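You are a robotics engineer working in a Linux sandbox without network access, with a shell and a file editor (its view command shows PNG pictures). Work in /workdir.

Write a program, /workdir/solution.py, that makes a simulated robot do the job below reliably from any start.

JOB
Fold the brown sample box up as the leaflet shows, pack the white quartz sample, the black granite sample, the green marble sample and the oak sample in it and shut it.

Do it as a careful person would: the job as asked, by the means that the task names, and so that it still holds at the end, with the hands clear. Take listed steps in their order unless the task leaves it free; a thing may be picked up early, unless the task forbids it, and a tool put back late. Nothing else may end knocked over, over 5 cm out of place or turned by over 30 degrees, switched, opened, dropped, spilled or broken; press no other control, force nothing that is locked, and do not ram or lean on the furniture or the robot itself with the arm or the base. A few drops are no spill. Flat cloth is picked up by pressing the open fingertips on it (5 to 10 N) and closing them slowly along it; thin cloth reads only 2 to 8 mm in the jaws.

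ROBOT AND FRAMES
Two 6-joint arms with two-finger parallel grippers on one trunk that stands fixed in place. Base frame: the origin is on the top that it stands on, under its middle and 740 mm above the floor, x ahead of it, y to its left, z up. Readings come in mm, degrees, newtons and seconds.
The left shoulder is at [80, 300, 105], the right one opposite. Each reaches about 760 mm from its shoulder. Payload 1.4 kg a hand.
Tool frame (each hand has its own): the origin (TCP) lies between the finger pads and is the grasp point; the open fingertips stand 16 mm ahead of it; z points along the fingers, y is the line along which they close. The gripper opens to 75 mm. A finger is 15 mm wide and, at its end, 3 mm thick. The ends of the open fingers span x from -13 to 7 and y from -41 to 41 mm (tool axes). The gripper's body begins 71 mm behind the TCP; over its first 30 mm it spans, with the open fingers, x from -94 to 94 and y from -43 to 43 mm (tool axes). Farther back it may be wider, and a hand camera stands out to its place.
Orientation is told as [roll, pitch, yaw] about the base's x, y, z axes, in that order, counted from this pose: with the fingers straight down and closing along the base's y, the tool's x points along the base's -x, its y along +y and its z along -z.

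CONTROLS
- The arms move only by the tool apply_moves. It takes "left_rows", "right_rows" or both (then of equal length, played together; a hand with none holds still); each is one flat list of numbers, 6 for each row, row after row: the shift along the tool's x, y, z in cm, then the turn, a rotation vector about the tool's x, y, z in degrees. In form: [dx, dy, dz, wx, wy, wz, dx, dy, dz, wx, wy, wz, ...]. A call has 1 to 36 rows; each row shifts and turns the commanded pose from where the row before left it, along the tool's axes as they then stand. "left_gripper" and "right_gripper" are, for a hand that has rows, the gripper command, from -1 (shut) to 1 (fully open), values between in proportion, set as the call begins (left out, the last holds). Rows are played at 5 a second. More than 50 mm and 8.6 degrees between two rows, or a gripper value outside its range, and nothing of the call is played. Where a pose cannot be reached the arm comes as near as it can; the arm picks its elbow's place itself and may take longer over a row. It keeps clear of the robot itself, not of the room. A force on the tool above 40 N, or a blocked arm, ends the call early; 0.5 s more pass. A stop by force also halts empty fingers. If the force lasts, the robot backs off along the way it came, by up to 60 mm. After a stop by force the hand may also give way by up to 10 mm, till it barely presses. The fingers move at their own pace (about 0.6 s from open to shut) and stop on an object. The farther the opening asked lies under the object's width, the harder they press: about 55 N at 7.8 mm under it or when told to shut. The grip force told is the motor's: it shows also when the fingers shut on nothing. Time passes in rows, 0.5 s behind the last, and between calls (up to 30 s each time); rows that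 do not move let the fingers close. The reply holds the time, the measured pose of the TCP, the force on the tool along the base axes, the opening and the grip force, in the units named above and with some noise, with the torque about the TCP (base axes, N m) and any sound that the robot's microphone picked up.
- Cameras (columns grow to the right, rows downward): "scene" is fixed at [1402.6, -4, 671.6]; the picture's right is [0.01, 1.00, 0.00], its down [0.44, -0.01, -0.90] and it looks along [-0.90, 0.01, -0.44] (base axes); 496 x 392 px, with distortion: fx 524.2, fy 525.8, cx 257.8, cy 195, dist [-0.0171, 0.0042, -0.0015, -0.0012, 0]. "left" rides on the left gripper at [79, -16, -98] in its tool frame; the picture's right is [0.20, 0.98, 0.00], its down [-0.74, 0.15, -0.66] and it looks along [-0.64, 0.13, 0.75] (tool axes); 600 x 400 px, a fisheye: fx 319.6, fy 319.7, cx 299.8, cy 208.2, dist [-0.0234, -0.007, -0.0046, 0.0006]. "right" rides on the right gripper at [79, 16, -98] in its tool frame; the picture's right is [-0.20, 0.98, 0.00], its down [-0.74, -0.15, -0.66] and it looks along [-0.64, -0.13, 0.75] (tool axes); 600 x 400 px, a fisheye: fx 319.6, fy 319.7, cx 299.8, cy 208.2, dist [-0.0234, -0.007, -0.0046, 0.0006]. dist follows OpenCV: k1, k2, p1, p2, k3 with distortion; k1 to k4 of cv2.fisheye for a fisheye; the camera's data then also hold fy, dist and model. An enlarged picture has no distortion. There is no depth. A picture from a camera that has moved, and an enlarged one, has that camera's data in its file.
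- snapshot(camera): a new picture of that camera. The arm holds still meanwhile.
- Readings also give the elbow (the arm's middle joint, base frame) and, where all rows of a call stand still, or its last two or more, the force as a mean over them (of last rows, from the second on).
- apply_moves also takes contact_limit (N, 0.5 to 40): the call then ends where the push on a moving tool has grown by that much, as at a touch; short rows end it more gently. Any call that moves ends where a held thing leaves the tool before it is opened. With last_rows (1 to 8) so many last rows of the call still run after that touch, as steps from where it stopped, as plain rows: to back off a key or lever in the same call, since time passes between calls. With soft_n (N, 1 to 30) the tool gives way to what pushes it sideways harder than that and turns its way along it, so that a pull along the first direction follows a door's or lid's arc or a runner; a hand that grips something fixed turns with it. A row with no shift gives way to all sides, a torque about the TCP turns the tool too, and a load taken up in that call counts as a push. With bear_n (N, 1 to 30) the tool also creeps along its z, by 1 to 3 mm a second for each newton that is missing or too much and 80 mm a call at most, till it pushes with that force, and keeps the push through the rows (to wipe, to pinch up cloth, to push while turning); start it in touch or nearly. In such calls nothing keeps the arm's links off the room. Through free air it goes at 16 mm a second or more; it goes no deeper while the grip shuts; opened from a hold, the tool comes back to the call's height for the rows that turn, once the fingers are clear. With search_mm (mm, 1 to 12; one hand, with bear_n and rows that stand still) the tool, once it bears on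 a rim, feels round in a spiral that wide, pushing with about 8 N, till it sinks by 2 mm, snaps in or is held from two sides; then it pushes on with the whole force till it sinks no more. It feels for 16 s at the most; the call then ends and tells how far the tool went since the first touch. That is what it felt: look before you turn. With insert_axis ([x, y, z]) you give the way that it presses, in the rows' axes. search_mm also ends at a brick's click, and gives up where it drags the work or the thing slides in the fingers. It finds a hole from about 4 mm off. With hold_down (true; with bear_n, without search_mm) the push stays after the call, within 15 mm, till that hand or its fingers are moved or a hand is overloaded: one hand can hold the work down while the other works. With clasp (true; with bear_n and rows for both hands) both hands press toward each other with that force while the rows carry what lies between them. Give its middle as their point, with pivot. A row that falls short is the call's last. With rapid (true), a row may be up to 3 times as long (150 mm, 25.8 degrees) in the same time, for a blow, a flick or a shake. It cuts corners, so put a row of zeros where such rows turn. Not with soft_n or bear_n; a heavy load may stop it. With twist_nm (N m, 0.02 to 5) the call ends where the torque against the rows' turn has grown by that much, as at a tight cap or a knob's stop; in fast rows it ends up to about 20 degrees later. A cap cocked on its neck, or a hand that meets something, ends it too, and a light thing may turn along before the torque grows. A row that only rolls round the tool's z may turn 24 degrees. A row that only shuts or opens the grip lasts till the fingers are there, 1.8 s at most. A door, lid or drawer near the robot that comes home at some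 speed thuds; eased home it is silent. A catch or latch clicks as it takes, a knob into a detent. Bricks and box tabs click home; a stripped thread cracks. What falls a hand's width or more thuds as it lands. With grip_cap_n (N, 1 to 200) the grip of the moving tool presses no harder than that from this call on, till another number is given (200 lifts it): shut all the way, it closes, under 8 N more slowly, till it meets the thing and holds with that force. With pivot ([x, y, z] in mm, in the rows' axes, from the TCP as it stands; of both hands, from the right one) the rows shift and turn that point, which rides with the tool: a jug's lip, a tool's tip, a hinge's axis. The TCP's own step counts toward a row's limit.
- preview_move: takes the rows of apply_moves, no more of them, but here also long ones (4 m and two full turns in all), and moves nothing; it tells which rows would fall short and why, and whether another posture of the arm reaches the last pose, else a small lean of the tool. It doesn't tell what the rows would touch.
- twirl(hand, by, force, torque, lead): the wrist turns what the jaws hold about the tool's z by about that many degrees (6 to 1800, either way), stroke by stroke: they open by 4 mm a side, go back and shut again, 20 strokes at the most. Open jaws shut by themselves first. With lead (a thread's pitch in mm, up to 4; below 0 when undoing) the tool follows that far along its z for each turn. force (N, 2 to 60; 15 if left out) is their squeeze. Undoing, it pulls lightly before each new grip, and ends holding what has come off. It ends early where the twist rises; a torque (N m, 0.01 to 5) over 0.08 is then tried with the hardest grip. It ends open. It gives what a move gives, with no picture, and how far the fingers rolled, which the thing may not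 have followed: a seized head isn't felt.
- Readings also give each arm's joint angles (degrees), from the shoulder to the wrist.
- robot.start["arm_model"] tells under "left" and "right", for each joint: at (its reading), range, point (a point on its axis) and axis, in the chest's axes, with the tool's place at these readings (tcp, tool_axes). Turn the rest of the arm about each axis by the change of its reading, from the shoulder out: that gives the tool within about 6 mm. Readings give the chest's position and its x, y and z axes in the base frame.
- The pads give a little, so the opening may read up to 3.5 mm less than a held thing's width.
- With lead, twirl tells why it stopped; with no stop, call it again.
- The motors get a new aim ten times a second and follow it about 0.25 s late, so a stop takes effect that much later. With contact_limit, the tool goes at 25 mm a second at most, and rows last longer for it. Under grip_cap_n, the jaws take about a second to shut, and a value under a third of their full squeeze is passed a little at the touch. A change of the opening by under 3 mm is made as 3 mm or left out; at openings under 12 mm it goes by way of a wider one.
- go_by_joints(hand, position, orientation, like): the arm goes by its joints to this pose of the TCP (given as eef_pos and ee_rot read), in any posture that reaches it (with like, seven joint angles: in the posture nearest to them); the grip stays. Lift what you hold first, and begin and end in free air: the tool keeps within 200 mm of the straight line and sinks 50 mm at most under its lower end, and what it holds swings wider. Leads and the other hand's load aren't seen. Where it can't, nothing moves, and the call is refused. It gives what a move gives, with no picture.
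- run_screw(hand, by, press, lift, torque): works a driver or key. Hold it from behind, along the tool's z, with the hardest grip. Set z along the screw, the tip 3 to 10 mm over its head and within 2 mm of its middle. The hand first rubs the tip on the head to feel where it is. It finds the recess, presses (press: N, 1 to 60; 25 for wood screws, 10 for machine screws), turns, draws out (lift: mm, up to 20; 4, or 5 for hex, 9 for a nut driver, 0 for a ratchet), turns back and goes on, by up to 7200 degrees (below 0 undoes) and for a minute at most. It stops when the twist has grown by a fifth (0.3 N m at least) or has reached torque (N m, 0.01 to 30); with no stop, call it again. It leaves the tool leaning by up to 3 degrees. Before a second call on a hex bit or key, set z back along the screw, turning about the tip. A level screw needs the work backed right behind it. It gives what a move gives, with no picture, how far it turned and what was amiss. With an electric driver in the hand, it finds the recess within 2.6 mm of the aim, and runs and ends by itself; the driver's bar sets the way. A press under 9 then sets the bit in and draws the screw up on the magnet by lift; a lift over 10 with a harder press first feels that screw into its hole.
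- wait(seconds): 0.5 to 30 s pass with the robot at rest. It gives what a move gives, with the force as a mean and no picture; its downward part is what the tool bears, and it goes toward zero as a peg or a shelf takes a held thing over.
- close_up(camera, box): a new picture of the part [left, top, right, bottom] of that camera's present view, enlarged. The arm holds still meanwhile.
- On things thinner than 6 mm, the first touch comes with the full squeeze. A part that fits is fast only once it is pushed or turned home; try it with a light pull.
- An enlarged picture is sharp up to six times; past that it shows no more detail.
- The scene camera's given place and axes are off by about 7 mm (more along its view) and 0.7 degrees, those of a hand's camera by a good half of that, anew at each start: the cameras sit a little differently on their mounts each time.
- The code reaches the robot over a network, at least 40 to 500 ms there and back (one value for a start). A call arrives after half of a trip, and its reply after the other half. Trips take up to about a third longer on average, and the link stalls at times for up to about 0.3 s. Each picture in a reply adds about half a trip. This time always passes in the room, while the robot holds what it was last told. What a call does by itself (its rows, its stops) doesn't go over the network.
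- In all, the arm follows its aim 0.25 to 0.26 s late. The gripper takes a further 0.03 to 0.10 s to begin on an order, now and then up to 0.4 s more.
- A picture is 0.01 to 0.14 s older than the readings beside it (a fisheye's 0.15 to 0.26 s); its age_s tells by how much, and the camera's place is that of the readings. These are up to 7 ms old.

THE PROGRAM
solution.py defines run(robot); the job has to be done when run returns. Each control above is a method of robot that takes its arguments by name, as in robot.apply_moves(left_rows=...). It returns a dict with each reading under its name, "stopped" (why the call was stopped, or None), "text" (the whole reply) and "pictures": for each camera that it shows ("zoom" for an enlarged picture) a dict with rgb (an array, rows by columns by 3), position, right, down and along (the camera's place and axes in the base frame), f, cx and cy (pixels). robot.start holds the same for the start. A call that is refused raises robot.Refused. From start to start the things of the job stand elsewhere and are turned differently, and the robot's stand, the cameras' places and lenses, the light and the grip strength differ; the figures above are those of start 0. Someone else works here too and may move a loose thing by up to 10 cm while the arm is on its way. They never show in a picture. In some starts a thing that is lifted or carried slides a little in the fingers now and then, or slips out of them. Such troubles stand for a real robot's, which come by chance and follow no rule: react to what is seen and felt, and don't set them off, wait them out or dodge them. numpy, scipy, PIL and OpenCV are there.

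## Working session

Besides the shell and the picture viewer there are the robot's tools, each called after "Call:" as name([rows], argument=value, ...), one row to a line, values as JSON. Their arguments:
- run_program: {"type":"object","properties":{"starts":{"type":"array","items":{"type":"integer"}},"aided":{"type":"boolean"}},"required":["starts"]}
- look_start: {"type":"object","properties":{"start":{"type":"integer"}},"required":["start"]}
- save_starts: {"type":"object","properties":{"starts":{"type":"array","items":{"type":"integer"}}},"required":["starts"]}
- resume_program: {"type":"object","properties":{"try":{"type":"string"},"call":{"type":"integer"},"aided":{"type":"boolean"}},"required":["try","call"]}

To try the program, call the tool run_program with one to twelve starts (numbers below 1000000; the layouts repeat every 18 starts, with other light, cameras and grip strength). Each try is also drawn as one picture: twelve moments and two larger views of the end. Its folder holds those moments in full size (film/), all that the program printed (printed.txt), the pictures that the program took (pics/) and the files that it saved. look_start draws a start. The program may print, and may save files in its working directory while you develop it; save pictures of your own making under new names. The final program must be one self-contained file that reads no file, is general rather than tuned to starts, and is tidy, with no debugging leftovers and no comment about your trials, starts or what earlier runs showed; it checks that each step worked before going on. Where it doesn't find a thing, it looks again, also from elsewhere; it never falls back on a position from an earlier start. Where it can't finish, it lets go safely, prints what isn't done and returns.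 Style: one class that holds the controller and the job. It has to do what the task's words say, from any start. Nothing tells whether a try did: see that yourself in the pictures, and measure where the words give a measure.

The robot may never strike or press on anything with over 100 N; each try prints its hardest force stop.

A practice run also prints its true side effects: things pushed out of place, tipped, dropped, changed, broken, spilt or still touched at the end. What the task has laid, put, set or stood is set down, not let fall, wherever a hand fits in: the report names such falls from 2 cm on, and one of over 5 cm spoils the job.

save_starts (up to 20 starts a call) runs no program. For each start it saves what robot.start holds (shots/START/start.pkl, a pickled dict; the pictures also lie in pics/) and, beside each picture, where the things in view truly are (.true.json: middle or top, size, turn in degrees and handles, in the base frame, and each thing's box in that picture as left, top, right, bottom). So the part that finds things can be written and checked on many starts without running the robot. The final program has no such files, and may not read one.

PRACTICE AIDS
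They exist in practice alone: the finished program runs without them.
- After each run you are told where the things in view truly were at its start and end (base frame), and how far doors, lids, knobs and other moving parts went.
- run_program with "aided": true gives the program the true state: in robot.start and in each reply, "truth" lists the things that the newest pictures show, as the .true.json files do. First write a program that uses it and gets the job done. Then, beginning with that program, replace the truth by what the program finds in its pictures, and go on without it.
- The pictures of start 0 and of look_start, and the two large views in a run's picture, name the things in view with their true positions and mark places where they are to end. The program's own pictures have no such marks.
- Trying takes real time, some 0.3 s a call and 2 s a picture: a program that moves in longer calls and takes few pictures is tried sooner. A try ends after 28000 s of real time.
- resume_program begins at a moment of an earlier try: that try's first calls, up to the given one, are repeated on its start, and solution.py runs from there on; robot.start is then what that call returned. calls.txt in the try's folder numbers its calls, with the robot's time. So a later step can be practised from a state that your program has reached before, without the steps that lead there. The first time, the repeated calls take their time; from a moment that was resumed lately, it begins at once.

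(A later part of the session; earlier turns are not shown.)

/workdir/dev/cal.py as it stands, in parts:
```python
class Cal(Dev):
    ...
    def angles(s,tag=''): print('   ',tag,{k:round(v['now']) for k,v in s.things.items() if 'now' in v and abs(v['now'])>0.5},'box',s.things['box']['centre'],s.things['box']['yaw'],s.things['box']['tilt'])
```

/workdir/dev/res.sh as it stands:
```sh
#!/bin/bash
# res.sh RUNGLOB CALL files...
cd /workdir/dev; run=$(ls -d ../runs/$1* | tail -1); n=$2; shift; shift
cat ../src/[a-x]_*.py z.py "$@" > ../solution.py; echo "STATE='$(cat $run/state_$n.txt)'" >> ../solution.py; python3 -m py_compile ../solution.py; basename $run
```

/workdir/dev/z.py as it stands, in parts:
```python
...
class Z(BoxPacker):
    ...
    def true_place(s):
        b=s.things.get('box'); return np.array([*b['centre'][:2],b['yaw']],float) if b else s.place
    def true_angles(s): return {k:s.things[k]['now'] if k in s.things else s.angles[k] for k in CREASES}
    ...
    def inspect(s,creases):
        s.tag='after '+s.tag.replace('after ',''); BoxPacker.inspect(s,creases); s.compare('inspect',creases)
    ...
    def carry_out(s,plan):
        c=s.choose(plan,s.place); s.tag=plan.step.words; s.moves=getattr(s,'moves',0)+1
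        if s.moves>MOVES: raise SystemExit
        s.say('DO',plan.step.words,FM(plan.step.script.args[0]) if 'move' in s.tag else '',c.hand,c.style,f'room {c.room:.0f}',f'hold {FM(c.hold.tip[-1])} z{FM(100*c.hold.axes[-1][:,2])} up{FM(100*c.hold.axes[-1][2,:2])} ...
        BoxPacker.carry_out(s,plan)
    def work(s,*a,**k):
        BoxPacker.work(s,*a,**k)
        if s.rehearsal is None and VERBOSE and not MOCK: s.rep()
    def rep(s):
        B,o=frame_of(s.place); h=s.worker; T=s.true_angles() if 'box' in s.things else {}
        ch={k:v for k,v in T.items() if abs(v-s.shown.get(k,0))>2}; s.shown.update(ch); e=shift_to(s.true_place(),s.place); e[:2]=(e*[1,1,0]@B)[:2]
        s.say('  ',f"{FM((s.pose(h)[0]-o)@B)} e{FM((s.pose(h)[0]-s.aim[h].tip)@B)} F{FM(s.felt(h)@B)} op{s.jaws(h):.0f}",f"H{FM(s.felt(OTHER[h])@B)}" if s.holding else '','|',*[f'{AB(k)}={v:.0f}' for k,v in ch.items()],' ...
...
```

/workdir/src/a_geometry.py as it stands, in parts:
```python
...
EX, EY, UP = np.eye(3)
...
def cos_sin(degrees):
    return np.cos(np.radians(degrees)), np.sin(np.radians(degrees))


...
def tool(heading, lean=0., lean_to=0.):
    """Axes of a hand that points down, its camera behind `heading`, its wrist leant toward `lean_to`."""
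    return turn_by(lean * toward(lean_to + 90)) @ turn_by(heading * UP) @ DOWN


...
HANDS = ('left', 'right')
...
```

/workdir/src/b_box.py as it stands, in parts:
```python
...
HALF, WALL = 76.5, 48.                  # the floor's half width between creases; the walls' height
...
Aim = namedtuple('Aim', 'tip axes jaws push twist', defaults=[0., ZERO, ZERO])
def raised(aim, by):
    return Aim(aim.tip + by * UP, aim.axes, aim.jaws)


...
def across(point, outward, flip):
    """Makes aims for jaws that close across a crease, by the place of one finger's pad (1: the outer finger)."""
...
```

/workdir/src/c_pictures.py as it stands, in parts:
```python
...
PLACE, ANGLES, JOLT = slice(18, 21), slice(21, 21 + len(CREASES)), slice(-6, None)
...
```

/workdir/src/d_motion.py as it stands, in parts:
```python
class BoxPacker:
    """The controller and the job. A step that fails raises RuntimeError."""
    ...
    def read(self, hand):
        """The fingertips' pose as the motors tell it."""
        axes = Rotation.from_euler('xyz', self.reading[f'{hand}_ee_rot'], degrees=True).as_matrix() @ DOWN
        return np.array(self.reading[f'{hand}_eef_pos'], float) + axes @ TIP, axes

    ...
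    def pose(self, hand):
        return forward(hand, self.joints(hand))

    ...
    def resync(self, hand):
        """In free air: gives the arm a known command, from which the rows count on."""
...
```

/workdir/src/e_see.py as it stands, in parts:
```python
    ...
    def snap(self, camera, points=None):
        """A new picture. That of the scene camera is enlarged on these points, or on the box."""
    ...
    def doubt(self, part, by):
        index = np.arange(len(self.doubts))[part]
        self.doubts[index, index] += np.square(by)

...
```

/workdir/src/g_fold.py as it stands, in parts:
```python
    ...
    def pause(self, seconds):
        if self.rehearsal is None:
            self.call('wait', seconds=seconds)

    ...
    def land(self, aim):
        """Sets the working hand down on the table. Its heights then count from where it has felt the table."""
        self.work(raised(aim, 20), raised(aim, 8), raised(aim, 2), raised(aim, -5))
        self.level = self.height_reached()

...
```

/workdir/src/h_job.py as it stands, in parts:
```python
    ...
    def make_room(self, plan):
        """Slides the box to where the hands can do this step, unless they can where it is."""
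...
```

```bash
cd /workdir && cat dev/z.py dev/e31.py && cat runs/062_start0/printed.txt | cut -c1-220
```

```text
# ---- development only
import pickle,zlib,base64,time,traceback,os
STATE=None; OVERRIDE=True; VERBOSE=True; STOP_AT=None; TRIES=2; MOVES=6; MOCK=False
np.set_printoptions(precision=1,suppress=True,linewidth=220)
def AB(k): return ''.join(w[0] for w in k.split()).upper() if k not in('lid','lid flap') else k[-4:].strip()
def FM(v): return ','.join(f'{x:.0f}' for x in v)
class Z(BoxPacker):
    def __init__(s,robot):
        BoxPacker.__init__(s,robot); s.things={}; s.ncall=0; s.log=[]; s.tag='start'; s.fresh={}; s.resumed=False; s.shown={}
        if STATE:
            st=pickle.loads(zlib.decompress(base64.b64decode(STATE))); s.__dict__.update(st); s.resumed=True
            s.aim={h:Aim(*a) for h,a in s.aim.items()}; s.lenses={k:Shot(*v) for k,v in s.lenses.items()}
            for k in ('to_thing','to_tall','to_void'): setattr(s,k,getattr(s,k).astype(float))
        s.truth(robot.start); s.cpu=time.process_time()
    def say(s,*a): print(f"[{s.ncall} {s.reading['time_s']:.0f}s]",*a)
    def truth(s,r):
        t=r.get('truth')
        for x in (t['things'] if isinstance(t, dict) else t or []):
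            k=x['name'].replace('brown sample box', '').strip() or 'box'; s.things[k]=x; s.fresh[k]=s.ncall
    def call(s,control,**k):
        r=BoxPacker.call(s,control,**k); s.ncall+=1; s.truth(r)
        if r.get('stopped'): s.say('STOPPED',r['stopped'])
        if 'short by' in r['text']: s.say([l for l in r['text'].split('\n') if 'short' in l])
        for l in r['text'].split('\n'):
            if l.startswith('heard'): s.say(l)
        if r.get('pictures'):
            s.log.append(dict(n=s.ncall,tag=s.tag,camera=k['camera'],reading={k:v for k,v in s.reading.items() if k not in('pictures','truth','text')},things=dict(s.things),fresh=dict(s.fresh),
                 state=s.state(),doubts=s.doubts.astype(np.float32),mount=dict(s.mount),samples=dict(s.samples),packed=list(s.packed)))
        return r
    def true_place(s):
        b=s.things.get('box'); return np.array([*b['centre'][:2],b['yaw']],float) if b else s.place
    def true_angles(s): return {k:s.things[k]['now'] if k in s.things else s.angles[k] for k in CREASES}
    def follow(s,shots):
        if MOCK: return [Fit(50,.5,200,s.state(),None) for _ in shots]
        fits=BoxPacker.follow(s,shots); s.lastfits=' '.join(f'{q.camera[0]}{f.match:.2f}/{f.shown:.0f}' for q,f in zip(shots,fits)); return fits
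    def compare(s,tag,creases=CREASES):
        if 'box' not in s.things: return s.say(tag,FM(s.place),getattr(s,'lastfits',''),*[f'{AB(k)} {s.angles[k]:.0f}' for k in creases if creases is not CREASES])
        if MOCK: return
        B,o=frame_of(s.place); e=shift_to(s.place,s.true_place()); T=s.true_angles(); bad=[k for k in CREASES if abs(T[k]-s.angles[k])>10]
        s.say(tag,'at',FM(s.true_place()),'err',FM(e),getattr(s,'lastfits',''),*[f"{AB(k)} {s.angles[k]:.0f}/{T[k]:.0f}" for k in CREASES if k in bad or creases is not CREASES and k in creases])
        if OVERRIDE and s.fresh.get('box',-9)>=s.ncall-3:
            if length(e*[1,1,2])>22: s.say('OVERRIDE place'); s.place=s.true_place(); s.doubt(PLACE,(4,4,2))
            if tag=='inspect':
                if [k for k in bad if k in creases]: s.say('OVERRIDE angles')
                s.angles={**s.angles,**{k:T[k] for k in bad}}
    def track(s,shots): BoxPacker.track(s,shots); s.compare('track')
    def measure(s,creases,shots):
        if MOCK: return True
        r=BoxPacker.measure(s,creases,shots); s.say('measure',r,len(shots),s.lastfits,*[f'{AB(k)} {s.angles[k]:.0f}' for k in creases]); return r
    def inspect(s,creases):
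        s.tag='after '+s.tag.replace('after ',''); BoxPacker.inspect(s,creases); s.compare('inspect',creases)
    def get_ready(s):
        if s.resumed: return
        BoxPacker.get_ready(s); s.compare('found'); s.say('mount',*s.mount.values(),'offs',*s.offset.values())
        s.say(*[f"{k} {FM(v)}"+(f" e{FM(v[:2]-s.things[k+' sample']['centre'][:2])}" if k+' sample' in s.things else '') for k,v in s.samples.items()])
    def find_place(s,plans):
        t=time.process_time(); g=BoxPacker.find_place(s,plans); s.say('goal',FM(g),f'{time.process_time()-t:.0f}s'); return g
    def carry_out(s,plan):
        c=s.choose(plan,s.place); s.tag=plan.step.words; s.moves=getattr(s,'moves',0)+1
        if s.moves>MOVES: raise SystemExit
        s.say('DO',plan.step.words,FM(plan.step.script.args[0]) if 'move' in s.tag else '',c.hand,c.style,f'room {c.room:.0f}',f'hold {FM(c.hold.tip[-1])} z{FM(100*c.hold.axes[-1][:,2])} up{FM(100*c.hold.axes[-1][2,:2])}' if c.hold else '')
        BoxPacker.carry_out(s,plan)
    def work(s,*a,**k):
        BoxPacker.work(s,*a,**k)
        if s.rehearsal is None and VERBOSE and not MOCK: s.rep()
    def rep(s):
        B,o=frame_of(s.place); h=s.worker; T=s.true_angles() if 'box' in s.things else {}
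        ch={k:v for k,v in T.items() if abs(v-s.shown.get(k,0))>2}; s.shown.update(ch); e=shift_to(s.true_place(),s.place); e[:2]=(e*[1,1,0]@B)[:2]
        s.say('  ',f"{FM((s.pose(h)[0]-o)@B)} e{FM((s.pose(h)[0]-s.aim[h].tip)@B)} F{FM(s.felt(h)@B)} op{s.jaws(h):.0f}",f"H{FM(s.felt(OTHER[h])@B)}" if s.holding else '','|',*[f'{AB(k)}={v:.0f}' for k,v in ch.items()],'| box',FM(e))
    def save(s):
        d={k:v for k,v in s.__dict__.items() if k not in('robot','reading','log','cpu','tries')}
        d['aim']={h:tuple(a) for h,a in s.aim.items()}; d['lenses']={k:tuple(v._replace(edges=None,soft=None,picture={a:b for a,b in v.picture.items() if a!='rgb'})) for k,v in s.lenses.items()}
        for k in ('to_thing','to_tall','to_void'): d[k]=d[k].round().astype(np.int16)
        d['holding']=None
        open(f'state_{s.ncall}.txt','w').write(base64.b64encode(zlib.compress(pickle.dumps(d))).decode()); pickle.dump(s.log,open('log.pkl','wb'))
    def attempt(s,plan):
        s.save(); s.say('STEP',plan.step.words,f'cpu {time.process_time()-s.cpu:.0f}')
        if STOP_AT and STOP_AT in plan.step.words: raise SystemExit
        s.tries=getattr(s,'tries',[])+[plan.step.words]; s.moves=0
        if s.tries.count(plan.step.words)>TRIES: raise SystemExit
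        BoxPacker.attempt(s,plan)
def run(robot):
    d=Z(robot)
    try: d.run()
    except SystemExit: pass
    except Exception: traceback.print_exc(file=__import__('sys').stdout)
    d.save(); d.say('END',f'cpu {time.process_time()-d.cpu:.0f}')
TRIES=1; STOP_AT='back wall'
def lock_front(self, flip):
    at = across(-HALF * EY + 12 * tool(90 * flip - 90)[:, 0], -EY, flip)
    def inner(far, high, jaws=46, push=(0, 0)): return at(far, high, jaws, 0, push, -1)
    self.work(inner(80, 100))
    self.work(inner(78, 58), inner(45, 70, push=(-1, .5)), inner(10, 86, push=(-1.5, 0)),mm=15)
    for far,high,push in ((-7.5,88,(-2.2,-1)),(-21,83.5,(-2.5,-2.5)),(-33,75,(-1.5,-3.3)),(-41,63,(-.3,-4)),(-42,52,(1,-5)),(-40,44,(2,-6))):
        self.work(inner(far,high,push=push),mm=6)
    for far,high,push in ((-30,44,(3,-6)),(-38,40,(0,-5)),(-28,38,(3,-6)),(-36,34,(0,-5)),(-28,30,(3,-6)),(-33,26,(1,-5))):
        self.work(inner(far,high,push=push),mm=6)
    if self.height_reached() > 39:
        self.work(inner(-25, 60), inner(0, 100), inner(80,105), mm=15); return
    self.work(inner(-35, 24, push=(1, -5)), mm=5)
    self.work(inner(-29, 16, 32, (0, -3)), inner(-29, 4, 32, (0, -3)), inner(-29, 8, 32), mm=5)
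    for jaws in (26, 22, 19, 16, 12):
        self.work(at(2, 8, jaws), still=2)
    self.work(at(10, 8, 30), still=2)
    self.work(at(10, 80, 30), mm=15)
    top = Aim(np.array([0, -72., WALL]), tool(90 * flip - 90))
    self.work(raised(top, 32), still=2)
    self.work(raised(top, 8), top, mm=8)
    for force in (6, 12, 19):
        self.work(top._replace(push=-force * UP))
    self.work(raised(top, 5), raised(top, 45))
Z.lock_front=lock_front
[243 612s] STEP lock the front wall cpu 0
[243 612s] DO lock the front wall  right (1,) room 18 hold 0,25,2 z-0,-62,-79 up-44,44
[246 617s] track at 308,51,43 err -4,-2,-1 s0.45/426 l0.39/206
[250 627s] track at 311,49,43 err -7,-0,-1 s0.43/365 r0.43/158
[251 631s]    -13,-180,95 e-1,-0,-5 F-0,0,2 op46 H-1,1,-14 | | box 5,-4,1
[252 633s]    -13,-108,83 e-1,1,-3 F-0,1,1 op46 H-1,-0,-14 | FW=85 WT=5 IW=4 LFE=88 RS=70 RFE=88 | box 5,-4,1
[253 635s]    -13,-93,82 e-1,-1,-6 F-0,2,1 op46 H-1,-1,-14 | FW=92 LFE=96 RFE=95 | box 5,-4,1
[254 636s]    -13,-82,79 e-1,-3,-4 F-0,3,-1 op46 H-1,-1,-14 | FW=97 WT=11 IW=9 LS=71 LFE=112 RFE=109 | box 5,-4,1
[255 638s]    -13,-75,76 e-1,-9,1 F-0,3,-3 op46 H-0,-1,-15 | WT=18 IW=12 LFE=120 RFE=116 | box 5,-4,1
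[256 640s]    -14,-81,63 e-2,-22,0 F-0,4,-4 op46 H-0,-0,-15 | FW=103 IW=8 LS=68 LFE=138 RS=67 RFE=133 | box 5,-4,1
[257 641s]    -14,-85,55 e-2,-28,3 F0,3,-6 op46 H-0,1,-15 | FW=105 WT=11 IW=2 LFE=146 RFE=141 | box 5,-4,1
[258 642s]    -14,-86,53 e-2,-26,9 F0,2,-9 op46 H-1,2,-14 | LS=66 RS=64 | box 5,-4,1
[259 644s]    -13,-90,53 e-1,-20,9 F0,-0,-9 op46 H-1,2,-14 | LFE=140 RFE=137 | box 5,-4,1
[260 645s]    -14,-83,52 e-2,-22,12 F0,3,-9 op46 H-0,1,-14 | FW=108 LFE=148 RFE=145 | box 5,-4,1
[261 646s]    -13,-91,47 e-1,-20,9 F0,-0,-9 op46 H-0,2,-14 | WT=6 LS=62 LFE=141 RS=62 RFE=139 | box 5,-4,1
[262 648s]    -13,-92,34 e-1,-28,0 F-0,4,-5 op45 H-0,1,-14 | FW=105 LFE=137 RFE=136 | box 5,-4,1
[263 649s]    -13,-100,23 e-1,-28,-7 F-0,1,-3 op46 H-0,2,-15 | FW=103 WT=11 IW=4 LFE=127 RFE=126 | box 5,-4,1
[264 650s]    -13,-96,22 e-1,-29,-4 F-0,3,-3 op46 H-1,1,-14 | FW=106 IW=2 LFE=139 RFE=137 | box 5,-4,1
[265 652s]    -13,-95,22 e-1,-31,-2 F-0,4,-4 op45 H-1,1,-14 | | box 5,-4,1
[266 654s]    -13,-90,14 e-1,-27,6 F-0,5,-2 op32 H-0,1,-14 | WT=8 LFE=144 RFE=142 | box 5,-4,1
[267 655s]    -13,-88,13 e-1,-22,5 F-0,4,-2 op26 H-0,1,-14 | LFE=141 RFE=139 | box 5,-4,1
[268 657s]    -13,-86,13 e-1,-19,5 F-0,3,-2 op21 H-0,1,-14 | LFE=136 RFE=134 | box 5,-4,1
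[269 658s]    -13,-85,12 e-1,-16,4 F-0,3,-2 op18 H-0,1,-14 | LFE=138 RFE=136 | box 5,-4,1
[270 660s]    -13,-84,12 e-1,-14,4 F-0,2,-1 op15 H-0,1,-14 | LFE=133 RFE=130 | box 5,-4,1
[271 661s]    -13,-84,12 e-1,-11,4 F-0,2,-1 op12 H-0,1,-14 | LFE=127 RFE=126 | box 5,-4,1
[272 663s]    -13,-90,13 e-1,-19,5 F-0,3,-2 op29 H-0,1,-14 | LS=60 LFE=138 RS=59 RFE=136 | box 5,-4,1
[273 665s]    -13,-83,73 e-1,-12,-7 F-0,2,3 op29 H-0,0,-14 | FW=96 LS=64 LFE=103 RS=63 RFE=103 | box 5,-4,1
[274 666s]    -4,-78,76 e-4,-6,-4 F0,1,1 op0 H-0,0,-14 | FW=88 LFE=89 RFE=89 | box 5,-4,1
[275 668s]    -0,-76,49 e-0,-4,1 F-0,1,-0 op0 H-0,0,-14 | FW=93 IW=4 LFE=97 RFE=97 | box 5,-4,1
[276 669s]    -1,-77,37 e-1,-5,-11 F-0,1,-2 op0 H-0,0,-14 | FW=95 WT=10 LFE=102 RFE=102 | box 5,-4,1
[277 671s]    0,-79,21 e0,-7,-27 F-0,1,-2 op0 H-0,0,-14 | LFE=107 RS=66 RFE=107 | box 5,-4,1
[278 672s]    1,-78,20 e1,-6,-28 F-0,1,-8 op0 H-0,0,-14 | FW=98 | box 5,-4,1
[279 674s]    0,-77,91 e0,-5,-2 F-0,1,1 op0 H-0,0,-14 | FW=87 WT=8 IW=2 LFE=88 RFE=88 | box 5,-4,1
[284 682s] track at 265,95,40 err -3,-3,-1 s0.20/305 r0.19/171 s0.29/160 FW 95/62 WT 86/6 IW 94/1 LS 90/66 RS 90/66
[284 682s] measure True 2 s0.38/342 r0.24/246 FW 96 IW 105
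[284 682s] inspect at 265,95,40 err -3,-3,-1 s0.38/342 r0.24/246 FW 96/62 WT 86/6 IW 105/1 LS 90/66 RS 90/66
[284 682s] OVERRIDE angles
[287 694s] track at 265,95,40 err -3,-3,-1 s0.59/336 r0.50/281 RFE 65/83
[287 694s] measure False 2 s0.59/336 r0.50/281 FW 63 WT 3 IW 3 LS 66 LFE 84 RS 66 RFE 78
[289 703s] measure True 3 s0.60/330 r0.52/280 r0.49/208 FW 63 WT 0 IW 6 LS 66 LFE 84 RS 66 RFE 84
[289 703s] inspect at 265,95,40 err -3,-3,-1 s0.60/330 r0.52/280 r0.49/208 FW 63/62 WT 0/6 IW 6/1 LS 66/66 LFE 84/83 RS 66/66 RFE 84/83
[289 703s] STEP lock the front wall cpu 18
[289 703s] END cpu 18
```

```bash
cd /workdir && cat > dev/e32.py <<'EOF'
TRIES=1; STOP_AT='back wall'
def on_strip(wall, bend, along):
    parts = np.array([(WALL, wall), (6.7, wall + bend / 2), (along, wall + bend), (1.5, wall + bend - 90)])
    c, s = cos_sin(parts[:, 1])
    return parts[:, 0] @ c, parts[:, 0] @ s + 1.5
def raise_front(self, flip):
    at = across(-HALF * EY, -EY, flip); E=99.
    self.work(at(E + 7, 65, 40, 4.5))
    self.land(at(E + 7, 0, 40, 4.5))
    self.work(at(E + 7, 0, 40, 4.5, (0, -3)), at(E - 2, 0, 40, 4.5, (-7, -4)), at(E - 3, 0, 40, 4.5, (-11, -5)))
    for far,high,lean,push in ((95,14,2,(-10,0)),(87,33,0,(-7,0)),(72,49,0,(-6.5,-1.5)),(55,52,-3,(-6,-2.5))):
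        self.work(at(far,high,40,lean,push),mm=4)
    for w,b,push in ((13,95,(-4.5,-3)),(12,110,(-3.5,-3.5)),(12,125,(-2.5,-4))):
        self.work(at(*on_strip(w,b,35),8,0,push),mm=6)
    self.pause(6); self.rehearsal is None and self.rep()
    self.work(at(45,62,8),at(85,70,8),at(90,90,8),mm=12)
def lock_front(self, flip):
    at = across(-HALF * EY + 12 * tool(90 * flip - 90)[:, 0], -EY, flip)
    def inner(far, high, jaws=52, push=(0, 0)): return at(far, high, jaws, 0, push, -1)
    def on(w,b,push=(0,0),along=35):
        far,high=on_strip(w,b,along); return inner(far+2,high,push=push)
    w0,b0=self.angles['front wall'],self.angles['wall top']+self.angles['inner wall']
    far,high=on_strip(w0,b0,35)
    self.work(inner(far+25, 100))
    self.work(inner(far+25, high),mm=15)
    for w,b,push in ((18,72,(-4,1)),(35,76,(-3.8,0)),(55,75,(-2.8,-1)),(72,72,(-2,-2)),(83,76,(-.5,-4)),(85,92,(1,-6)),(85,110,(2.5,-7)),(87,130,(3,-6))):
        if w>w0+5: self.work(on(w,b,push),mm=6)
    self.work(inner(-30, 22, push=(2, -5)), mm=5)
    self.work(inner(-29, 16, 32, (0, -3)), inner(-29, 4, 32, (0, -3)), inner(-29, 8, 32), mm=5)
    for jaws in (26, 22, 19, 16, 12):
        self.work(at(2, 8, jaws), still=2)
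    self.work(at(10, 8, 30), still=2)
    self.work(at(10, 80, 30), mm=15)
    top = Aim(np.array([0, -72., WALL]), tool(90 * flip - 90))
    self.work(raised(top, 32), still=2)
    self.work(raised(top, 8), top, mm=8)
    for force in (6, 12, 19):
        self.work(top._replace(push=-force * UP))
    self.work(raised(top, 5), raised(top, 45))
Z.lock_front=lock_front; Z.raise_front=raise_front
_fs=BoxPacker.folding_steps
def fs(self,angles):
    for st in _fs(self,angles):
        if st.words=='fold the front wall up': st=st._replace(result={'front wall':(3,-9),'wall top':(27,8),'inner wall':(27,8)})
        yield st
Z.folding_steps=fs
EOF
dev/res.sh 061_start0 198 e32.py; grep -n "STEP\|DO" runs/061_start0/printed.txt | cut -c1-200; sed -n '/STEP fold the front wall up/,/STEP lock/p' runs/061_start0/printed.txt | cut -c1-200
```

```text
061_start0
4:[23 59s] STEP fold the left side up cpu 22
6:[23 59s] DO move the box 300,-80,50 left (0, 225, 5) room 40 
16:[33 100s] DO move the box 300,-80,50 left (0, 270, 25) room 40 
25:[43 124s] DO move the box 300,-80,50 left (0, 270, 25) room 40 
34:[53 149s] DO fold the left side up  right (1,) room 27 hold 25,0,2 z-44,-44,-79
54:[79 209s] STEP fold the right side up cpu 58
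55:[79 209s] DO fold the right side up  left (-1,) room 15 hold -25,0,2 z62,-0,-79
75:[105 270s] STEP fold the left front ear in cpu 64
76:[105 270s] DO fold the left front ear in  right (-1,) room 40 hold 35,20,2 z-31,-31,-90
86:[120 308s] STEP fold the left front ear in cpu 69
87:[120 308s] DO fold the left front ear in  right (-1,) room 40 hold 35,20,2 z-0,-44,-90
97:[135 344s] STEP fold the left back ear in cpu 74
98:[135 344s] DO fold the left back ear in  right (1,) room 5 hold 35,-20,2 z-44,0,-90
109:[151 386s] STEP fold the right front ear in cpu 80
110:[151 386s] DO fold the right front ear in  right (1,) room 34 hold -35,20,2 z-0,-44,-90
120:[166 427s] STEP fold the right back ear in cpu 86
121:[166 427s] DO fold the right back ear in  left (-1,) room 40 hold -35,-20,2 z44,-0,-90
132:[182 466s] STEP fold the right back ear in cpu 91
133:[182 466s] DO fold the right back ear in  left (-1,) room 35 hold -35,-20,2 z44,-0,-90
144:[198 506s] STEP fold the front wall up cpu 97
146:[198 506s] DO move the box 300,60,40 left (0, 270, 25) room 40 
155:[208 534s] DO move the box 300,60,40 left (0, 0, 5) room 40 
164:[218 557s] DO fold the front wall up  right (1,) room 20 hold 0,25,2 z-0,-62,-79
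184:[243 610s] STEP lock the front wall cpu 114
185:[243 610s] DO lock the front wall  right (1,) room 20 hold 0,25,2 z-0,-62,-79
218:[284 724s] STEP fold the left side up cpu 134
219:[284 724s] DO fold the left side up  right (-1,) room 21 hold 25,0,2 z-44,0,-90
229:[300 773s] STEP fold the right side up cpu 140
231:[300 773s] DO move the box 240,60,10 left (0, 0, 5) room 40 
240:[311 799s] DO move the box 240,60,10 left (0, 0, 5) room 40 
249:[322 828s] DO move the box 240,60,10 left (0, 0, 5) room 40 
258:[333 856s] DO move the box 240,60,10 left (0, 0, 5) room 40 
267:[344 885s] DO move the box 240,60,10 left (0, 0, 5) room 40 
276:[355 914s] DO move the box 240,60,10 left (0, 0, 5) room 40 
285:[366 942s] DO move the box 240,60,10 left (0, 0, 5) room 40 
294:[377 971s] DO move the box 240,60,10 left (0, 0, 5) room 40 
303:[388 999s] DO move the box 240,60,10 left (0, 0, 5) room 40 
312:[399 1028s] DO move the box 240,60,10 left (0, 0, 5) room 40 
325:[415 1072s] STEP lock the front wall cpu 239
326:[415 1072s] DO lock the front wall  right (1,) room 21 hold 0,25,2 z-0,-62,-79
358:[454 1183s] STEP fold the left side up cpu 256
360:[454 1183s] DO move the box 240,80,40 left (0, 0, 5) room 40 
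369:[464 1213s] DO move the box 240,80,40 left (0, 0, 5) room 40 
378:[474 1236s] DO fold the left side up  right (-1,) room 24 hold 25,0,2 z-62,0,-79
388:[490 1286s] STEP fold the right side up cpu 272
389:[490 1286s] DO fold the right side up  left (-1,) room 30 hold -25,0,2 z44,-0,-90
399:[506 1329s] STEP lock the front wall cpu 278
400:[506 1329s] DO lock the front wall  right (1,) room 21 hold 0,25,2 z-0,-62,-79
410:[518 1359s] STEP lock the front wall cpu 285
411:[518 1359s] DO lock the front wall  left (1,) room 20 hold 0,25,2 z62,-0,-79
427:[540 1412s] STEP fold the left back ear in cpu 298
428:[540 1412s] DO fold the left back ear in  right (1,) room 18 hold 35,-20,2 z-31,-31,-90
435:[552 1444s] STEP fold the left side up cpu 302
436:[552 1444s] DO fold the left side up  right (1,) room 15 hold 25,0,2 z-44,-44,-79
[198 506s] STEP fold the front wall up cpu 97
[198 506s] goal 300,60,40 1s
[198 506s] DO move the box 300,60,40 left (0, 270, 25) room 40 
[201 516s] track at 297,-63,38 err -5,-2,-0 s0.59/334 l0.41/175
[202 520s]    2,1,77 e2,1,-1 F-0,0,0 op60  | | box 5,-1,0
[203 522s]    1,0,5 e1,0,2 F-0,-1,-10 op59  | | box 5,-1,0
[204 527s]    82,88,5 e-1,-7,2 F2,3,-8 op60  | | box 68,65,4
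[205 529s]    83,97,73 e-0,3,-5 F0,1,2 op60  | | box 67,66,4
[208 534s] track at 305,28,42 err -4,-2,-1 s0.58/357 r0.47/294
[208 534s] measure True 2 s0.58/357 r0.47/294
[208 534s] inspect at 305,28,42 err -4,-2,-1 s0.58/357 r0.47/294
[208 534s] DO move the box 300,60,40 left (0, 0, 5) room 40 
[211 542s] track at 305,28,42 err -4,-2,-1 s0.59/341 l0.36/248
[212 545s]    2,3,77 e2,3,-1 F-0,0,0 op60  | | box 4,-1,1
[213 548s]    3,2,2 e3,2,-1 F-0,-0,-9 op59  | | box 4,-1,1
[214 551s]    20,25,3 e-1,-2,-0 F2,2,-9 op59  | | box 21,19,2
[215 553s]    22,28,74 e0,1,-4 F0,0,2 op60  | | box 22,20,2
[218 557s] track at 305,55,43 err -4,-3,-1 s0.57/355 r0.46/350
[218 557s] measure True 2 s0.57/355 r0.46/350
[218 557s] inspect at 305,55,43 err -4,-3,-1 s0.57/355 r0.46/350
[218 557s] DO fold the front wall up  right (1,) room 20 hold 0,25,2 z-0,-62,-79
[221 565s] track at 305,55,43 err -4,-3,-1 s0.57/359 l0.43/199
[225 575s] track at 308,52,43 err -7,-1,-1 s0.39/278 r0.41/165
[226 578s]    -0,-163,65 e-0,-0,-1 F-0,0,1 op40 H-0,0,-15 | | box 6,-4,1
[227 580s]    0,-163,1 e0,-1,4 F-0,0,-2 op40 H-0,-0,-16 | | box 6,-4,1
[228 582s]    1,-150,1 e1,2,-1 F-0,13,-5 op41 H0,-8,-16 | | box 6,-4,1
[229 584s]    0,-150,5 e0,0,-9 F-0,13,2 op41 H-0,-8,-15 | WT=3 IW=3 | box 6,-4,1
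[230 586s]    1,-146,18 e1,-2,-7 F-0,14,-1 op41 H0,-8,-16 | WT=14 IW=13 | box 6,-4,1
[231 588s]    -1,-163,15 e-1,-1,-1 F-0,0,0 op40 H-1,1,-14 | WT=1 IW=1 | box 6,-4,1
[232 589s]    -1,-163,3 e-1,-0,2 F-0,0,-1 op40 H-0,1,-14 | | box 6,-4,1
[233 591s]    -1,-154,4 e-1,0,-0 F-0,6,-2 op40 H-0,-3,-15 | | box 6,-4,1
[234 593s]    -1,-150,26 e-1,-4,-2 F-0,6,1 op40 H-0,-3,-15 | FW=8 WT=7 IW=6 | box 6,-4,1
[235 594s]    -1,-141,47 e-1,-4,-2 F-0,5,1 op40 H-0,-2,-15 | FW=16 WT=13 IW=12 | box 6,-4,1
[236 596s]    -0,-125,69 e-0,-8,-2 F-0,4,-0 op40 H0,-2,-16 | FW=32 RS=78 | box 6,-4,1
[237 598s]    0,-99,86 e0,-9,3 F0,4,-2 op40 H-0,-1,-15 | FW=52 RS=72 RFE=74 | box 6,-4,1
[238 600s]    -0,-46,84 e-0,-4,-0 F-0,2,-0 op40 H-1,0,-14 | FW=92 WT=8 IW=6 LFE=95 RFE=94 | box 6,-4,1
[239 603s]    -1,-137,97 e-1,-0,-4 F-0,0,1 op40 H-1,1,-14 | FW=45 WT=1 IW=1 LFE=83 RFE=69 | box 6,-4,1
[243 610s] track at 308,51,43 err -4,-2,-1 s0.46/427 r0.43/323
[243 610s] measure True 2 s0.46/427 r0.44/323 FW 45
[243 610s] inspect at 308,51,43 err -4,-2,-1 s0.46/427 r0.44/323 FW 45/45
[243 610s] STEP lock the front wall cpu 114
```

Call:
resume_program(try="061_start0", call=198, aided=true)

```text
start 0: the program ran to its end; ended at 648 s after 60 calls; force stops 0; side effects: none; picture: runs/063_start0/film.png
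truly, at the start (base frame, mm): brown sample box middle [181.0, -24.0, 2.0], turned 44.0 degrees; white quartz sample middle [527.0, 187.0, 14.0], turned -154.0 degrees; brown sample box inside top [179.0, -23.0, 3.0], turned 44.0 degrees; black granite sample middle [410.0, 230.0, 14.0], turned -154.0 degrees; green marble sample middle [458.0, 147.0, 14.0], turned -146.0 degrees; oak sample middle [479.0, 270.0, 14.0], turned -153.0 degrees; blue sample tray middle [469.0, 209.0, 6.0], turned -150.0 degrees; brown sample box inner wall middle [288.0, -136.0, 2.0], turned to 0.0 degrees (shut 90.0, open 0.0); brown sample box wall top middle [269.0, -116.0, 2.0], turned to -0.0 degrees (shut 90.0, open 0.0); brown sample box front wall middle [250.0, -97.0, 2.0], turned to -0.0 degrees (shut 90.0, open 0.0); brown sample box left front ear middle [179.0, -167.0, 2.0], turned to -0.0 degrees (shut 90.0, open 0.0); brown sample box right back ear middle [183.0, 118.0, 2.0], turned to 0.0 degrees (shut 90.0, open 0.0); brown sample box right front ear middle [324.0, -28.0, 2.0], turned to -0.0 degrees (shut 90.0, open 0.0); brown sample box right side middle [253.0, 46.0, 2.0], turned to -0.0 degrees (shut 90.0, open 0.0); brown sample box right lid wing middle [107.0, 182.0, 2.0], turned to 0.0 degrees (shut 90.0, open 0.0); brown sample box left side middle [108.0, -94.0, 2.0], turned to -0.0 degrees (shut 90.0, open 0.0)
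truly, at the end (base frame, mm): brown sample box middle [236.0, 0.0, 2.0], turned 33.0 degrees; white quartz sample middle [527.0, 187.0, 14.0], turned -154.0 degrees; brown sample box inside top [235.0, 1.0, 3.0], turned 33.0 degrees; black granite sample middle [410.0, 230.0, 14.0], turned -154.0 degrees; green marble sample middle [458.0, 147.0, 14.0], turned -146.0 degrees; oak sample middle [479.0, 270.0, 14.0], turned -153.0 degrees; brown sample box left side middle [165.0, -46.0, 24.0], turned to 71.6 degrees (shut 90.0, open 0.0); brown sample box left front ear middle [230.0, -96.0, 33.0], turned to 82.1 degrees (shut 90.0, open 0.0); brown sample box left back ear middle [147.0, 29.0, 33.0], turned to 90.5 degrees (shut 90.0, open 0.0); brown sample box front wall middle [291.0, -85.0, 2.0], turned to 0.2 degrees (shut 90.0, open 0.0); brown sample box right front ear middle [328.0, -42.0, 30.0], turned to 66.7 degrees (shut 90.0, open 0.0); brown sample box wall top middle [306.0, -108.0, 2.0], turned to 0.4 degrees (shut 90.0, open 0.0); brown sample box right side middle [304.0, 43.0, 25.0], turned to 80.1 degrees (shut 90.0, open 0.0); brown sample box right back ear middle [242.0, 89.0, 30.0], turned to 92.2 degrees (shut 90.0, open 0.0); brown sample box inner wall middle [320.0, -131.0, 2.0], turned to 0.8 degrees (shut 90.0, open 0.0); brown sample box back wall middle [181.0, 84.0, 2.0], turned to -0.0 degrees (shut 90.0, open 0.0)
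truly, parts that move: brown sample box inner wall turns from 90 (shut) to 0 (open) degrees: 0 at the start, 0 to 1.3 on the way, 0.8 at the end; brown sample box wall top turns from 90 (shut) to 0 (open) degrees: -0 at the start, -0 to 1.7 on the way, 0.4 at the end; brown sample box front wall turns from 90 (shut) to 0 (open) degrees: -0 at the start, -3.1 to 0.3 on the way, 0.2 at the end; brown sample box left front ear turns from 90 (shut) to 0 (open) degrees: -0 at the start, -2.5 to 152.4 on the way, 82.1 at the end; brown sample box right back ear turns from 90 (shut) to 0 (open) degrees: 0 at the start, -2.4 to 172 on the way, 92.2 at the end; brown sample box right front ear turns from 90 (shut) to 0 (open) degrees: -0 at the start, -2.4 to 129.5 on the way, 66.7 at the end; brown sample box right side turns from 90 (shut) to 0 (open) degrees: -0 at the start, -0 to 135.6 on the way, 80.1 at the end; brown sample box right lid wing turns from 90 (shut) to 0 (open) degrees: 0 at the start, 0 to 0.1 on the way, 0.1 at the end
]    1,2,3 e1,2,-0 F-0,-0,-9 op59  | | box 5,-1,1
[214 547s]    -10,8,4 e-5,-10,1 F0,3,-8 op59  | | box 5,3,1
[215 550s]    -6,20,74 e-1,2,-4 F0,0,2 op60  | | box 6,4,1
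[218 554s] track at 237,-6,33 err -5,-2,-1 s0.58/315 r0.42/283
[218 554s] measure True 2 s0.58/314 r0.43/283
[218 554s] inspect at 237,-6,33 err -5,-2,-1 s0.58/314 r0.43/283
[218 554s] DO move the box 220,0,10 left (0, 0, 5) room 40 
[221 561s] track at 237,-6,33 err -5,-2,-1 s0.59/320 l0.35/252
[222 565s]    0,1,77 e0,1,-1 F0,0,1 op60  | | box 5,-1,1
[223 567s]    -0,1,3 e-0,1,-0 F0,-0,-9 op59  | | box 5,-1,1
[224 570s]    -12,5,4 e-6,-9,1 F0,3,-9 op59  | | box 6,0,1
[225 572s]    -8,16,74 e-2,2,-4 F1,0,2 op60  | | box 5,1,1
[228 576s] track at 236,-4,33 err -4,-2,-1 s0.59/313 r0.43/285
[228 576s] measure True 2 s0.58/314 r0.44/285
[228 576s] inspect at 236,-4,33 err -4,-2,-1 s0.58/314 r0.44/285
[228 576s] DO move the box 220,0,10 left (0, 0, 5) room 40 
[231 584s] track at 236,-4,33 err -4,-2,-1 s0.59/320 l0.35/250
[232 588s]    -0,2,77 e-0,2,-1 F0,0,1 op60  | | box 5,-0,1
[233 590s]    -1,1,3 e-1,1,-0 F0,-0,-9 op59  | | box 5,-0,1
[234 593s]    -13,4,4 e-7,-8,1 F0,3,-8 op59  | | box 5,-0,1
[235 595s]    -8,13,74 e-1,1,-4 F0,0,2 op60  | | box 6,1,1
[238 599s] track at 236,-2,33 err -5,-2,-1 s0.58/313 r0.42/286
[238 599s] measure True 2 s0.58/313 r0.43/286
[238 599s] inspect at 236,-2,33 err -4,-2,-1 s0.58/313 r0.43/286
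[238 599s] DO move the box 220,0,10 left (0, 0, 5) room 40 
[241 607s] track at 236,-2,33 err -4,-2,-1 s0.59/320 l0.35/254
[242 611s]    -1,2,77 e-1,2,-1 F0,0,1 op60  | | box 5,-0,1
[243 613s]    1,1,3 e1,1,-0 F-0,-0,-9 op59  | | box 5,-0,1
[244 616s]    -13,4,4 e-6,-6,1 F-0,2,-9 op59  | | box 5,-0,1
[245 618s]    -9,12,75 e-1,2,-3 F1,0,2 op60  | | box 5,0,1
[248 622s] track at 236,-1,33 err -5,-2,-1 s0.59/312 r0.43/283
[248 622s] measure True 2 s0.59/312 r0.43/282
[248 622s] inspect at 236,-1,33 err -5,-2,-1 s0.59/312 r0.43/282
[248 622s] DO move the box 220,0,10 left (0, 0, 5) room 40 
[251 630s] track at 236,-1,33 err -5,-2,-1 s0.59/320 l0.35/251
[252 634s]    -1,2,77 e-1,2,-1 F0,0,0 op60  | | box 5,-1,1
[253 636s]    1,2,2 e1,2,-1 F-0,-0,-9 op59  | | box 5,-1,1
[254 639s]    -13,4,3 e-5,-4,0 F-1,2,-9 op59  | | box 5,-1,1
[255 642s]    -8,10,74 e-1,2,-4 F0,0,2 op60  | | box 6,0,1
[258 646s] track at 236,0,33 err -5,-2,-1 s0.59/312 r0.45/280
[258 646s] measure True 2 s0.59/312 r0.44/279
[258 646s] inspect at 236,0,33 err -5,-2,-1 s0.59/312 r0.44/279
[258 646s] END cpu 29
```

```bash
cd /workdir && ls runs | tail -3 && head -8 runs/063_start0/printed.txt | cut -c1-200 && cat dev/e32.py | head -5 && sed -n 205,222p runs/061_start0/calls.txt | cut -c1-150
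```

```text
061_start9
062_start0
063_start0
[198 508s] STEP fold the front wall up cpu 0
[198 508s] goal 220,0,10 1s
[198 508s] DO move the box 220,0,10 left (0, 270, 25) room 40 
[201 514s] track at 297,-63,38 err -5,-2,-0 s0.58/336 l0.40/176
[202 518s]    1,1,78 e1,1,-0 F-0,0,0 op60  | | box 5,-1,0
[203 521s]    1,0,5 e1,0,2 F-0,-1,-10 op59  | | box 5,-1,0
[204 524s]    -18,86,6 e-1,-10,3 F-0,4,-8 op59  | | box -9,75,-5
[205 526s]    -16,97,73 e1,2,-5 F0,1,3 op60  | | box -8,76,-5
TRIES=1; STOP_AT='back wall'
def on_strip(wall, bend, along):
    parts = np.array([(WALL, wall), (6.7, wall + bend / 2), (along, wall + bend), (1.5, wall + bend - 90)])
    c, s = cos_sin(parts[:, 1])
    return parts[:, 0] @ c, parts[:, 0] @ s + 1.5
205 529.3 s apply_moves
206 533.5 s apply_moves
207 533.9 s snapshot
208 535.1 s close_up
209 541.5 s apply_moves
210 542.0 s close_up
211 543.1 s snapshot
212 545.4 s apply_moves
213 547.8 s apply_moves
214 550.7 s apply_moves
215 553.0 s apply_moves
216 557.2 s apply_moves
217 557.7 s snapshot
218 558.9 s close_up
219 565.2 s apply_moves
220 565.7 s close_up
221 566.8 s snapshot
222 571.0 s apply_moves
```

```bash
cd /workdir && python3 - <<'EOF'
p='dev/z.py'; s=open(p).read()
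s=s.replace("MOVES=6; MOCK=False","MOVES=6; MOCK=False; FRESH=False; STAY=False")
s=s.replace("        if s.resumed: return\n","""        if s.resumed and FRESH:
            s.sent={h:s.read(h) for h in HANDS}; s.aim={h:Aim(*s.pose(h),s.jaws(h)) for h in HANDS}
            for h in HANDS: s.resync(h)
            s.snap('scene'); s.place=s.true_place(); s.angles=s.true_angles(); s.doubt(PLACE,(5,5,2)); s.inspect([])
        if s.resumed: s.tries=[]; return
""")
s=s.replace("    def carry_out(s,plan):","    def make_room(s,plan):\n        if not STAY: BoxPacker.make_room(s,plan)\n    def carry_out(s,plan):")
open(p,'w').write(s)
EOF
sed -i "1s/.*/TRIES=1; STOP_AT='back wall'; FRESH=True; STAY=True/" dev/e32.py; dev/res.sh 061_start0 243 e32.py
```

```text
061_start0
```

Call:
resume_program(try="061_start0", call=218, aided=true)

```text
start 0: the program ran to its end; ended at 628 s after 32 calls; force stops 0; side effects: none; picture: runs/064_start0/film.png
truly, at the start (base frame, mm): brown sample box middle [181.0, -24.0, 2.0], turned 44.0 degrees; white quartz sample middle [527.0, 187.0, 14.0], turned -154.0 degrees; brown sample box inside top [179.0, -23.0, 3.0], turned 44.0 degrees; black granite sample middle [410.0, 230.0, 14.0], turned -154.0 degrees; green marble sample middle [458.0, 147.0, 14.0], turned -146.0 degrees; oak sample middle [479.0, 270.0, 14.0], turned -153.0 degrees; blue sample tray middle [469.0, 209.0, 6.0], turned -150.0 degrees; brown sample box inner wall middle [288.0, -136.0, 2.0], turned to 0.0 degrees (shut 90.0, open 0.0); brown sample box wall top middle [269.0, -116.0, 2.0], turned to -0.0 degrees (shut 90.0, open 0.0); brown sample box front wall middle [250.0, -97.0, 2.0], turned to -0.0 degrees (shut 90.0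, open 0.0); brown sample box left front ear middle [179.0, -167.0, 2.0], turned to -0.0 degrees (shut 90.0, open 0.0); brown sample box right back ear middle [183.0, 118.0, 2.0], turned to 0.0 degrees (shut 90.0, open 0.0); brown sample box right front ear middle [324.0, -28.0, 2.0], turned to -0.0 degrees (shut 90.0, open 0.0); brown sample box right side middle [253.0, 46.0, 2.0], turned to -0.0 degrees (shut 90.0, open 0.0); brown sample box right lid wing middle [107.0, 182.0, 2.0], turned to 0.0 degrees (shut 90.0, open 0.0); brown sample box left side middle [108.0, -94.0, 2.0], turned to -0.0 degrees (shut 90.0, open 0.0)
truly, at the end (base frame, mm): brown sample box middle [305.0, 54.0, 2.0], turned 43.0 degrees; white quartz sample middle [527.0, 187.0, 14.0], turned -154.0 degrees; brown sample box inside top [304.0, 56.0, 3.0], turned 43.0 degrees; black granite sample middle [410.0, 230.0, 14.0], turned -154.0 degrees; green marble sample middle [458.0, 147.0, 14.0], turned -146.0 degrees; oak sample middle [479.0, 270.0, 14.0], turned -153.0 degrees; brown sample box left front ear middle [316.0, -41.0, 33.0], turned to 82.1 degrees (shut 90.0, open 0.0); brown sample box inner wall middle [398.0, -46.0, 30.0], turned to 1.0 degrees (shut 90.0, open 0.0); brown sample box front wall middle [373.0, -20.0, 2.0], turned to 0.4 degrees (shut 90.0, open 0.0); brown sample box wall top middle [390.0, -38.0, 5.0], turned to 65.6 degrees (shut 90.0, open 0.0); brown sample box left side middle [243.0, -3.0, 24.0], turned to 71.6 degrees (shut 90.0, open 0.0); brown sample box right front ear middle [402.0, 29.0, 30.0], turned to 67.3 degrees (shut 90.0, open 0.0); brown sample box right side middle [364.0, 109.0, 25.0], turned to 80.1 degrees (shut 90.0, open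 0.0); brown sample box left back ear middle [213.0, 68.0, 33.0], turned to 90.5 degrees (shut 90.0, open 0.0); brown sample box right back ear middle [296.0, 144.0, 30.0], turned to 92.3 degrees (shut 90.0, open 0.0); brown sample box back wall middle [237.0, 129.0, 2.0], turned to 0.1 degrees (shut 90.0, open 0.0)
truly, parts that move: brown sample box inner wall turns from 90 (shut) to 0 (open) degrees: 0 at the start, 0 to 14.3 on the way, 1 at the end; brown sample box wall top turns from 90 (shut) to 0 (open) degrees: -0 at the start, -0 to 113.1 on the way, 65.6 at the end; brown sample box front wall turns from 90 (shut) to 0 (open) degrees: -0 at the start, -0 to 11.6 on the way, 0.4 at the end; brown sample box left front ear turns from 90 (shut) to 0 (open) degrees: -0 at the start, -0 to 82.7 on the way, 82.1 at the end; brown sample box right back ear turns from 90 (shut) to 0 (open) degrees: 0 at the start, 0 to 92.9 on the way, 92.3 at the end; brown sample box right front ear turns from 90 (shut) to 0 (open) degrees: -0 at the start, -0 to 70.2 on the way, 67.3 at the end; brown sample box right side turns from 90 (shut) to 0 (open) degrees: -0 at the start, -0 to 80.5 on the way, 80.1 at the end; brown sample box right lid wing turns from 90 (shut) to 0 (open) degrees: 0 at the start, 0 to 0 on the way, 0 at the end
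[249 564s] track at 305,55,43 err -4,-3,-1 s0.61/360 r0.52/347
[249 564s] measure True 2 s0.61/360 r0.53/347
[249 564s] inspect at 305,55,43 err -4,-3,-1 s0.61/360 r0.53/347
[249 564s] STEP fold the front wall up cpu 3
[249 564s] DO fold the front wall up  right (1,) room 18 hold 0,25,2 z-0,-44,-90 up-31,31
[252 573s] track at 305,55,43 err -4,-3,-1 s0.60/358 l0.47/189
[256 583s] track at 305,54,43 err -4,-2,-1 s0.60/262 r0.45/162
[257 587s]    -1,-165,65 e-1,-2,-1 F0,0,0 op40 H0,-1,-17 | FW=0 RS=80 RFE=67 | box 4,-1,1
[258 589s]    -0,-164,0 e-0,-1,4 F0,0,-1 op40 H0,-1,-17 | | box 4,-1,1
[259 591s]    0,-150,1 e0,3,-1 F0,11,-5 op41 H0,-7,-17 | | box 4,-1,1
[260 592s]    0,-150,14 e0,2,-1 F-0,10,0 op41 H0,-7,-17 | FW=4 WT=4 IW=4 | box 4,-1,1
[261 594s]    0,-144,35 e0,-1,2 F0,7,-1 op40 H0,-5,-17 | FW=12 WT=11 IW=10 | box 4,-1,1
[262 597s]    1,-122,49 e1,6,0 F-0,6,-1 op40 H0,-5,-17 | FW=5 WT=49 IW=14 | box 4,-1,1
[263 599s]    0,-92,48 e0,20,-3 F-0,3,-2 op40 H0,-5,-17 | FW=9 WT=85 IW=12 | box 4,-1,1
[264 600s]    0,-101,45 e0,12,-7 F-0,2,-0 op8 H0,-4,-17 | WT=98 | box 4,-1,1
[265 602s]    1,-99,43 e1,6,-6 F-0,2,-1 op8 H0,-3,-17 | FW=6 WT=103 | box 4,-1,1
[266 603s]    0,-96,38 e0,1,-6 F-0,2,-2 op8 H0,-3,-17 | FW=2 WT=112 RFE=70 | box 4,-1,1
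[267 610s]    0,-96,37 e0,1,-6 F-0,2,-2 op8 H0,-3,-17 | IW=9 | box 4,-1,1
[268 613s]    0,-162,90 e0,1,-1 F0,-0,0 op8 H0,-1,-17 | WT=66 IW=1 RFE=67 | box 4,-1,1
[272 620s] track at 305,54,43 err -4,-2,-1 s0.57/360 r0.43/226 WT 35/66 IW 34/1
[272 620s] measure True 2 s0.57/360 r0.44/225 WT 33 IW 33
[272 620s] inspect at 305,54,43 err -4,-2,-1 s0.57/360 r0.44/225 WT 33/66 IW 33/1
[272 620s] OVERRIDE angles
[275 626s] track at 305,54,43 err -4,-2,-1 s0.61/378 r0.52/235
[275 626s] measure True 2 s0.61/378 r0.52/235 FW 0 WT 63 IW 3
[275 626s] inspect at 305,54,43 err -4,-2,-1 s0.61/378 r0.52/235 FW 0/0 WT 63/66 IW 3/1
[275 626s] STEP fold the front wall up cpu 12
[275 626s] END cpu 12
```

```bash
cd /workdir && head -45 $(ls -d runs/* | tail -1)/printed.txt | cut -c1-200
```

```text
[249 564s] track at 305,55,43 err -4,-3,-1 s0.61/360 r0.52/347
[249 564s] measure True 2 s0.61/360 r0.53/347
[249 564s] inspect at 305,55,43 err -4,-3,-1 s0.61/360 r0.53/347
[249 564s] STEP fold the front wall up cpu 3
[249 564s] DO fold the front wall up  right (1,) room 18 hold 0,25,2 z-0,-44,-90 up-31,31
[252 573s] track at 305,55,43 err -4,-3,-1 s0.60/358 l0.47/189
[256 583s] track at 305,54,43 err -4,-2,-1 s0.60/262 r0.45/162
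[257 587s]    -1,-165,65 e-1,-2,-1 F0,0,0 op40 H0,-1,-17 | FW=0 RS=80 RFE=67 | box 4,-1,1
[258 589s]    -0,-164,0 e-0,-1,4 F0,0,-1 op40 H0,-1,-17 | | box 4,-1,1
[259 591s]    0,-150,1 e0,3,-1 F0,11,-5 op41 H0,-7,-17 | | box 4,-1,1
[260 592s]    0,-150,14 e0,2,-1 F-0,10,0 op41 H0,-7,-17 | FW=4 WT=4 IW=4 | box 4,-1,1
[261 594s]    0,-144,35 e0,-1,2 F0,7,-1 op40 H0,-5,-17 | FW=12 WT=11 IW=10 | box 4,-1,1
[262 597s]    1,-122,49 e1,6,0 F-0,6,-1 op40 H0,-5,-17 | FW=5 WT=49 IW=14 | box 4,-1,1
[263 599s]    0,-92,48 e0,20,-3 F-0,3,-2 op40 H0,-5,-17 | FW=9 WT=85 IW=12 | box 4,-1,1
[264 600s]    0,-101,45 e0,12,-7 F-0,2,-0 op8 H0,-4,-17 | WT=98 | box 4,-1,1
[265 602s]    1,-99,43 e1,6,-6 F-0,2,-1 op8 H0,-3,-17 | FW=6 WT=103 | box 4,-1,1
[266 603s]    0,-96,38 e0,1,-6 F-0,2,-2 op8 H0,-3,-17 | FW=2 WT=112 RFE=70 | box 4,-1,1
[267 610s]    0,-96,37 e0,1,-6 F-0,2,-2 op8 H0,-3,-17 | IW=9 | box 4,-1,1
[268 613s]    0,-162,90 e0,1,-1 F0,-0,0 op8 H0,-1,-17 | WT=66 IW=1 RFE=67 | box 4,-1,1
[272 620s] track at 305,54,43 err -4,-2,-1 s0.57/360 r0.43/226 WT 35/66 IW 34/1
[272 620s] measure True 2 s0.57/360 r0.44/225 WT 33 IW 33
[272 620s] inspect at 305,54,43 err -4,-2,-1 s0.57/360 r0.44/225 WT 33/66 IW 33/1
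[272 620s] OVERRIDE angles
[275 626s] track at 305,54,43 err -4,-2,-1 s0.61/378 r0.52/235
[275 626s] measure True 2 s0.61/378 r0.52/235 FW 0 WT 63 IW 3
[275 626s] inspect at 305,54,43 err -4,-2,-1 s0.61/378 r0.52/235 FW 0/0 WT 63/66 IW 3/1
[275 626s] STEP fold the front wall up cpu 12
[275 626s] END cpu 12
```

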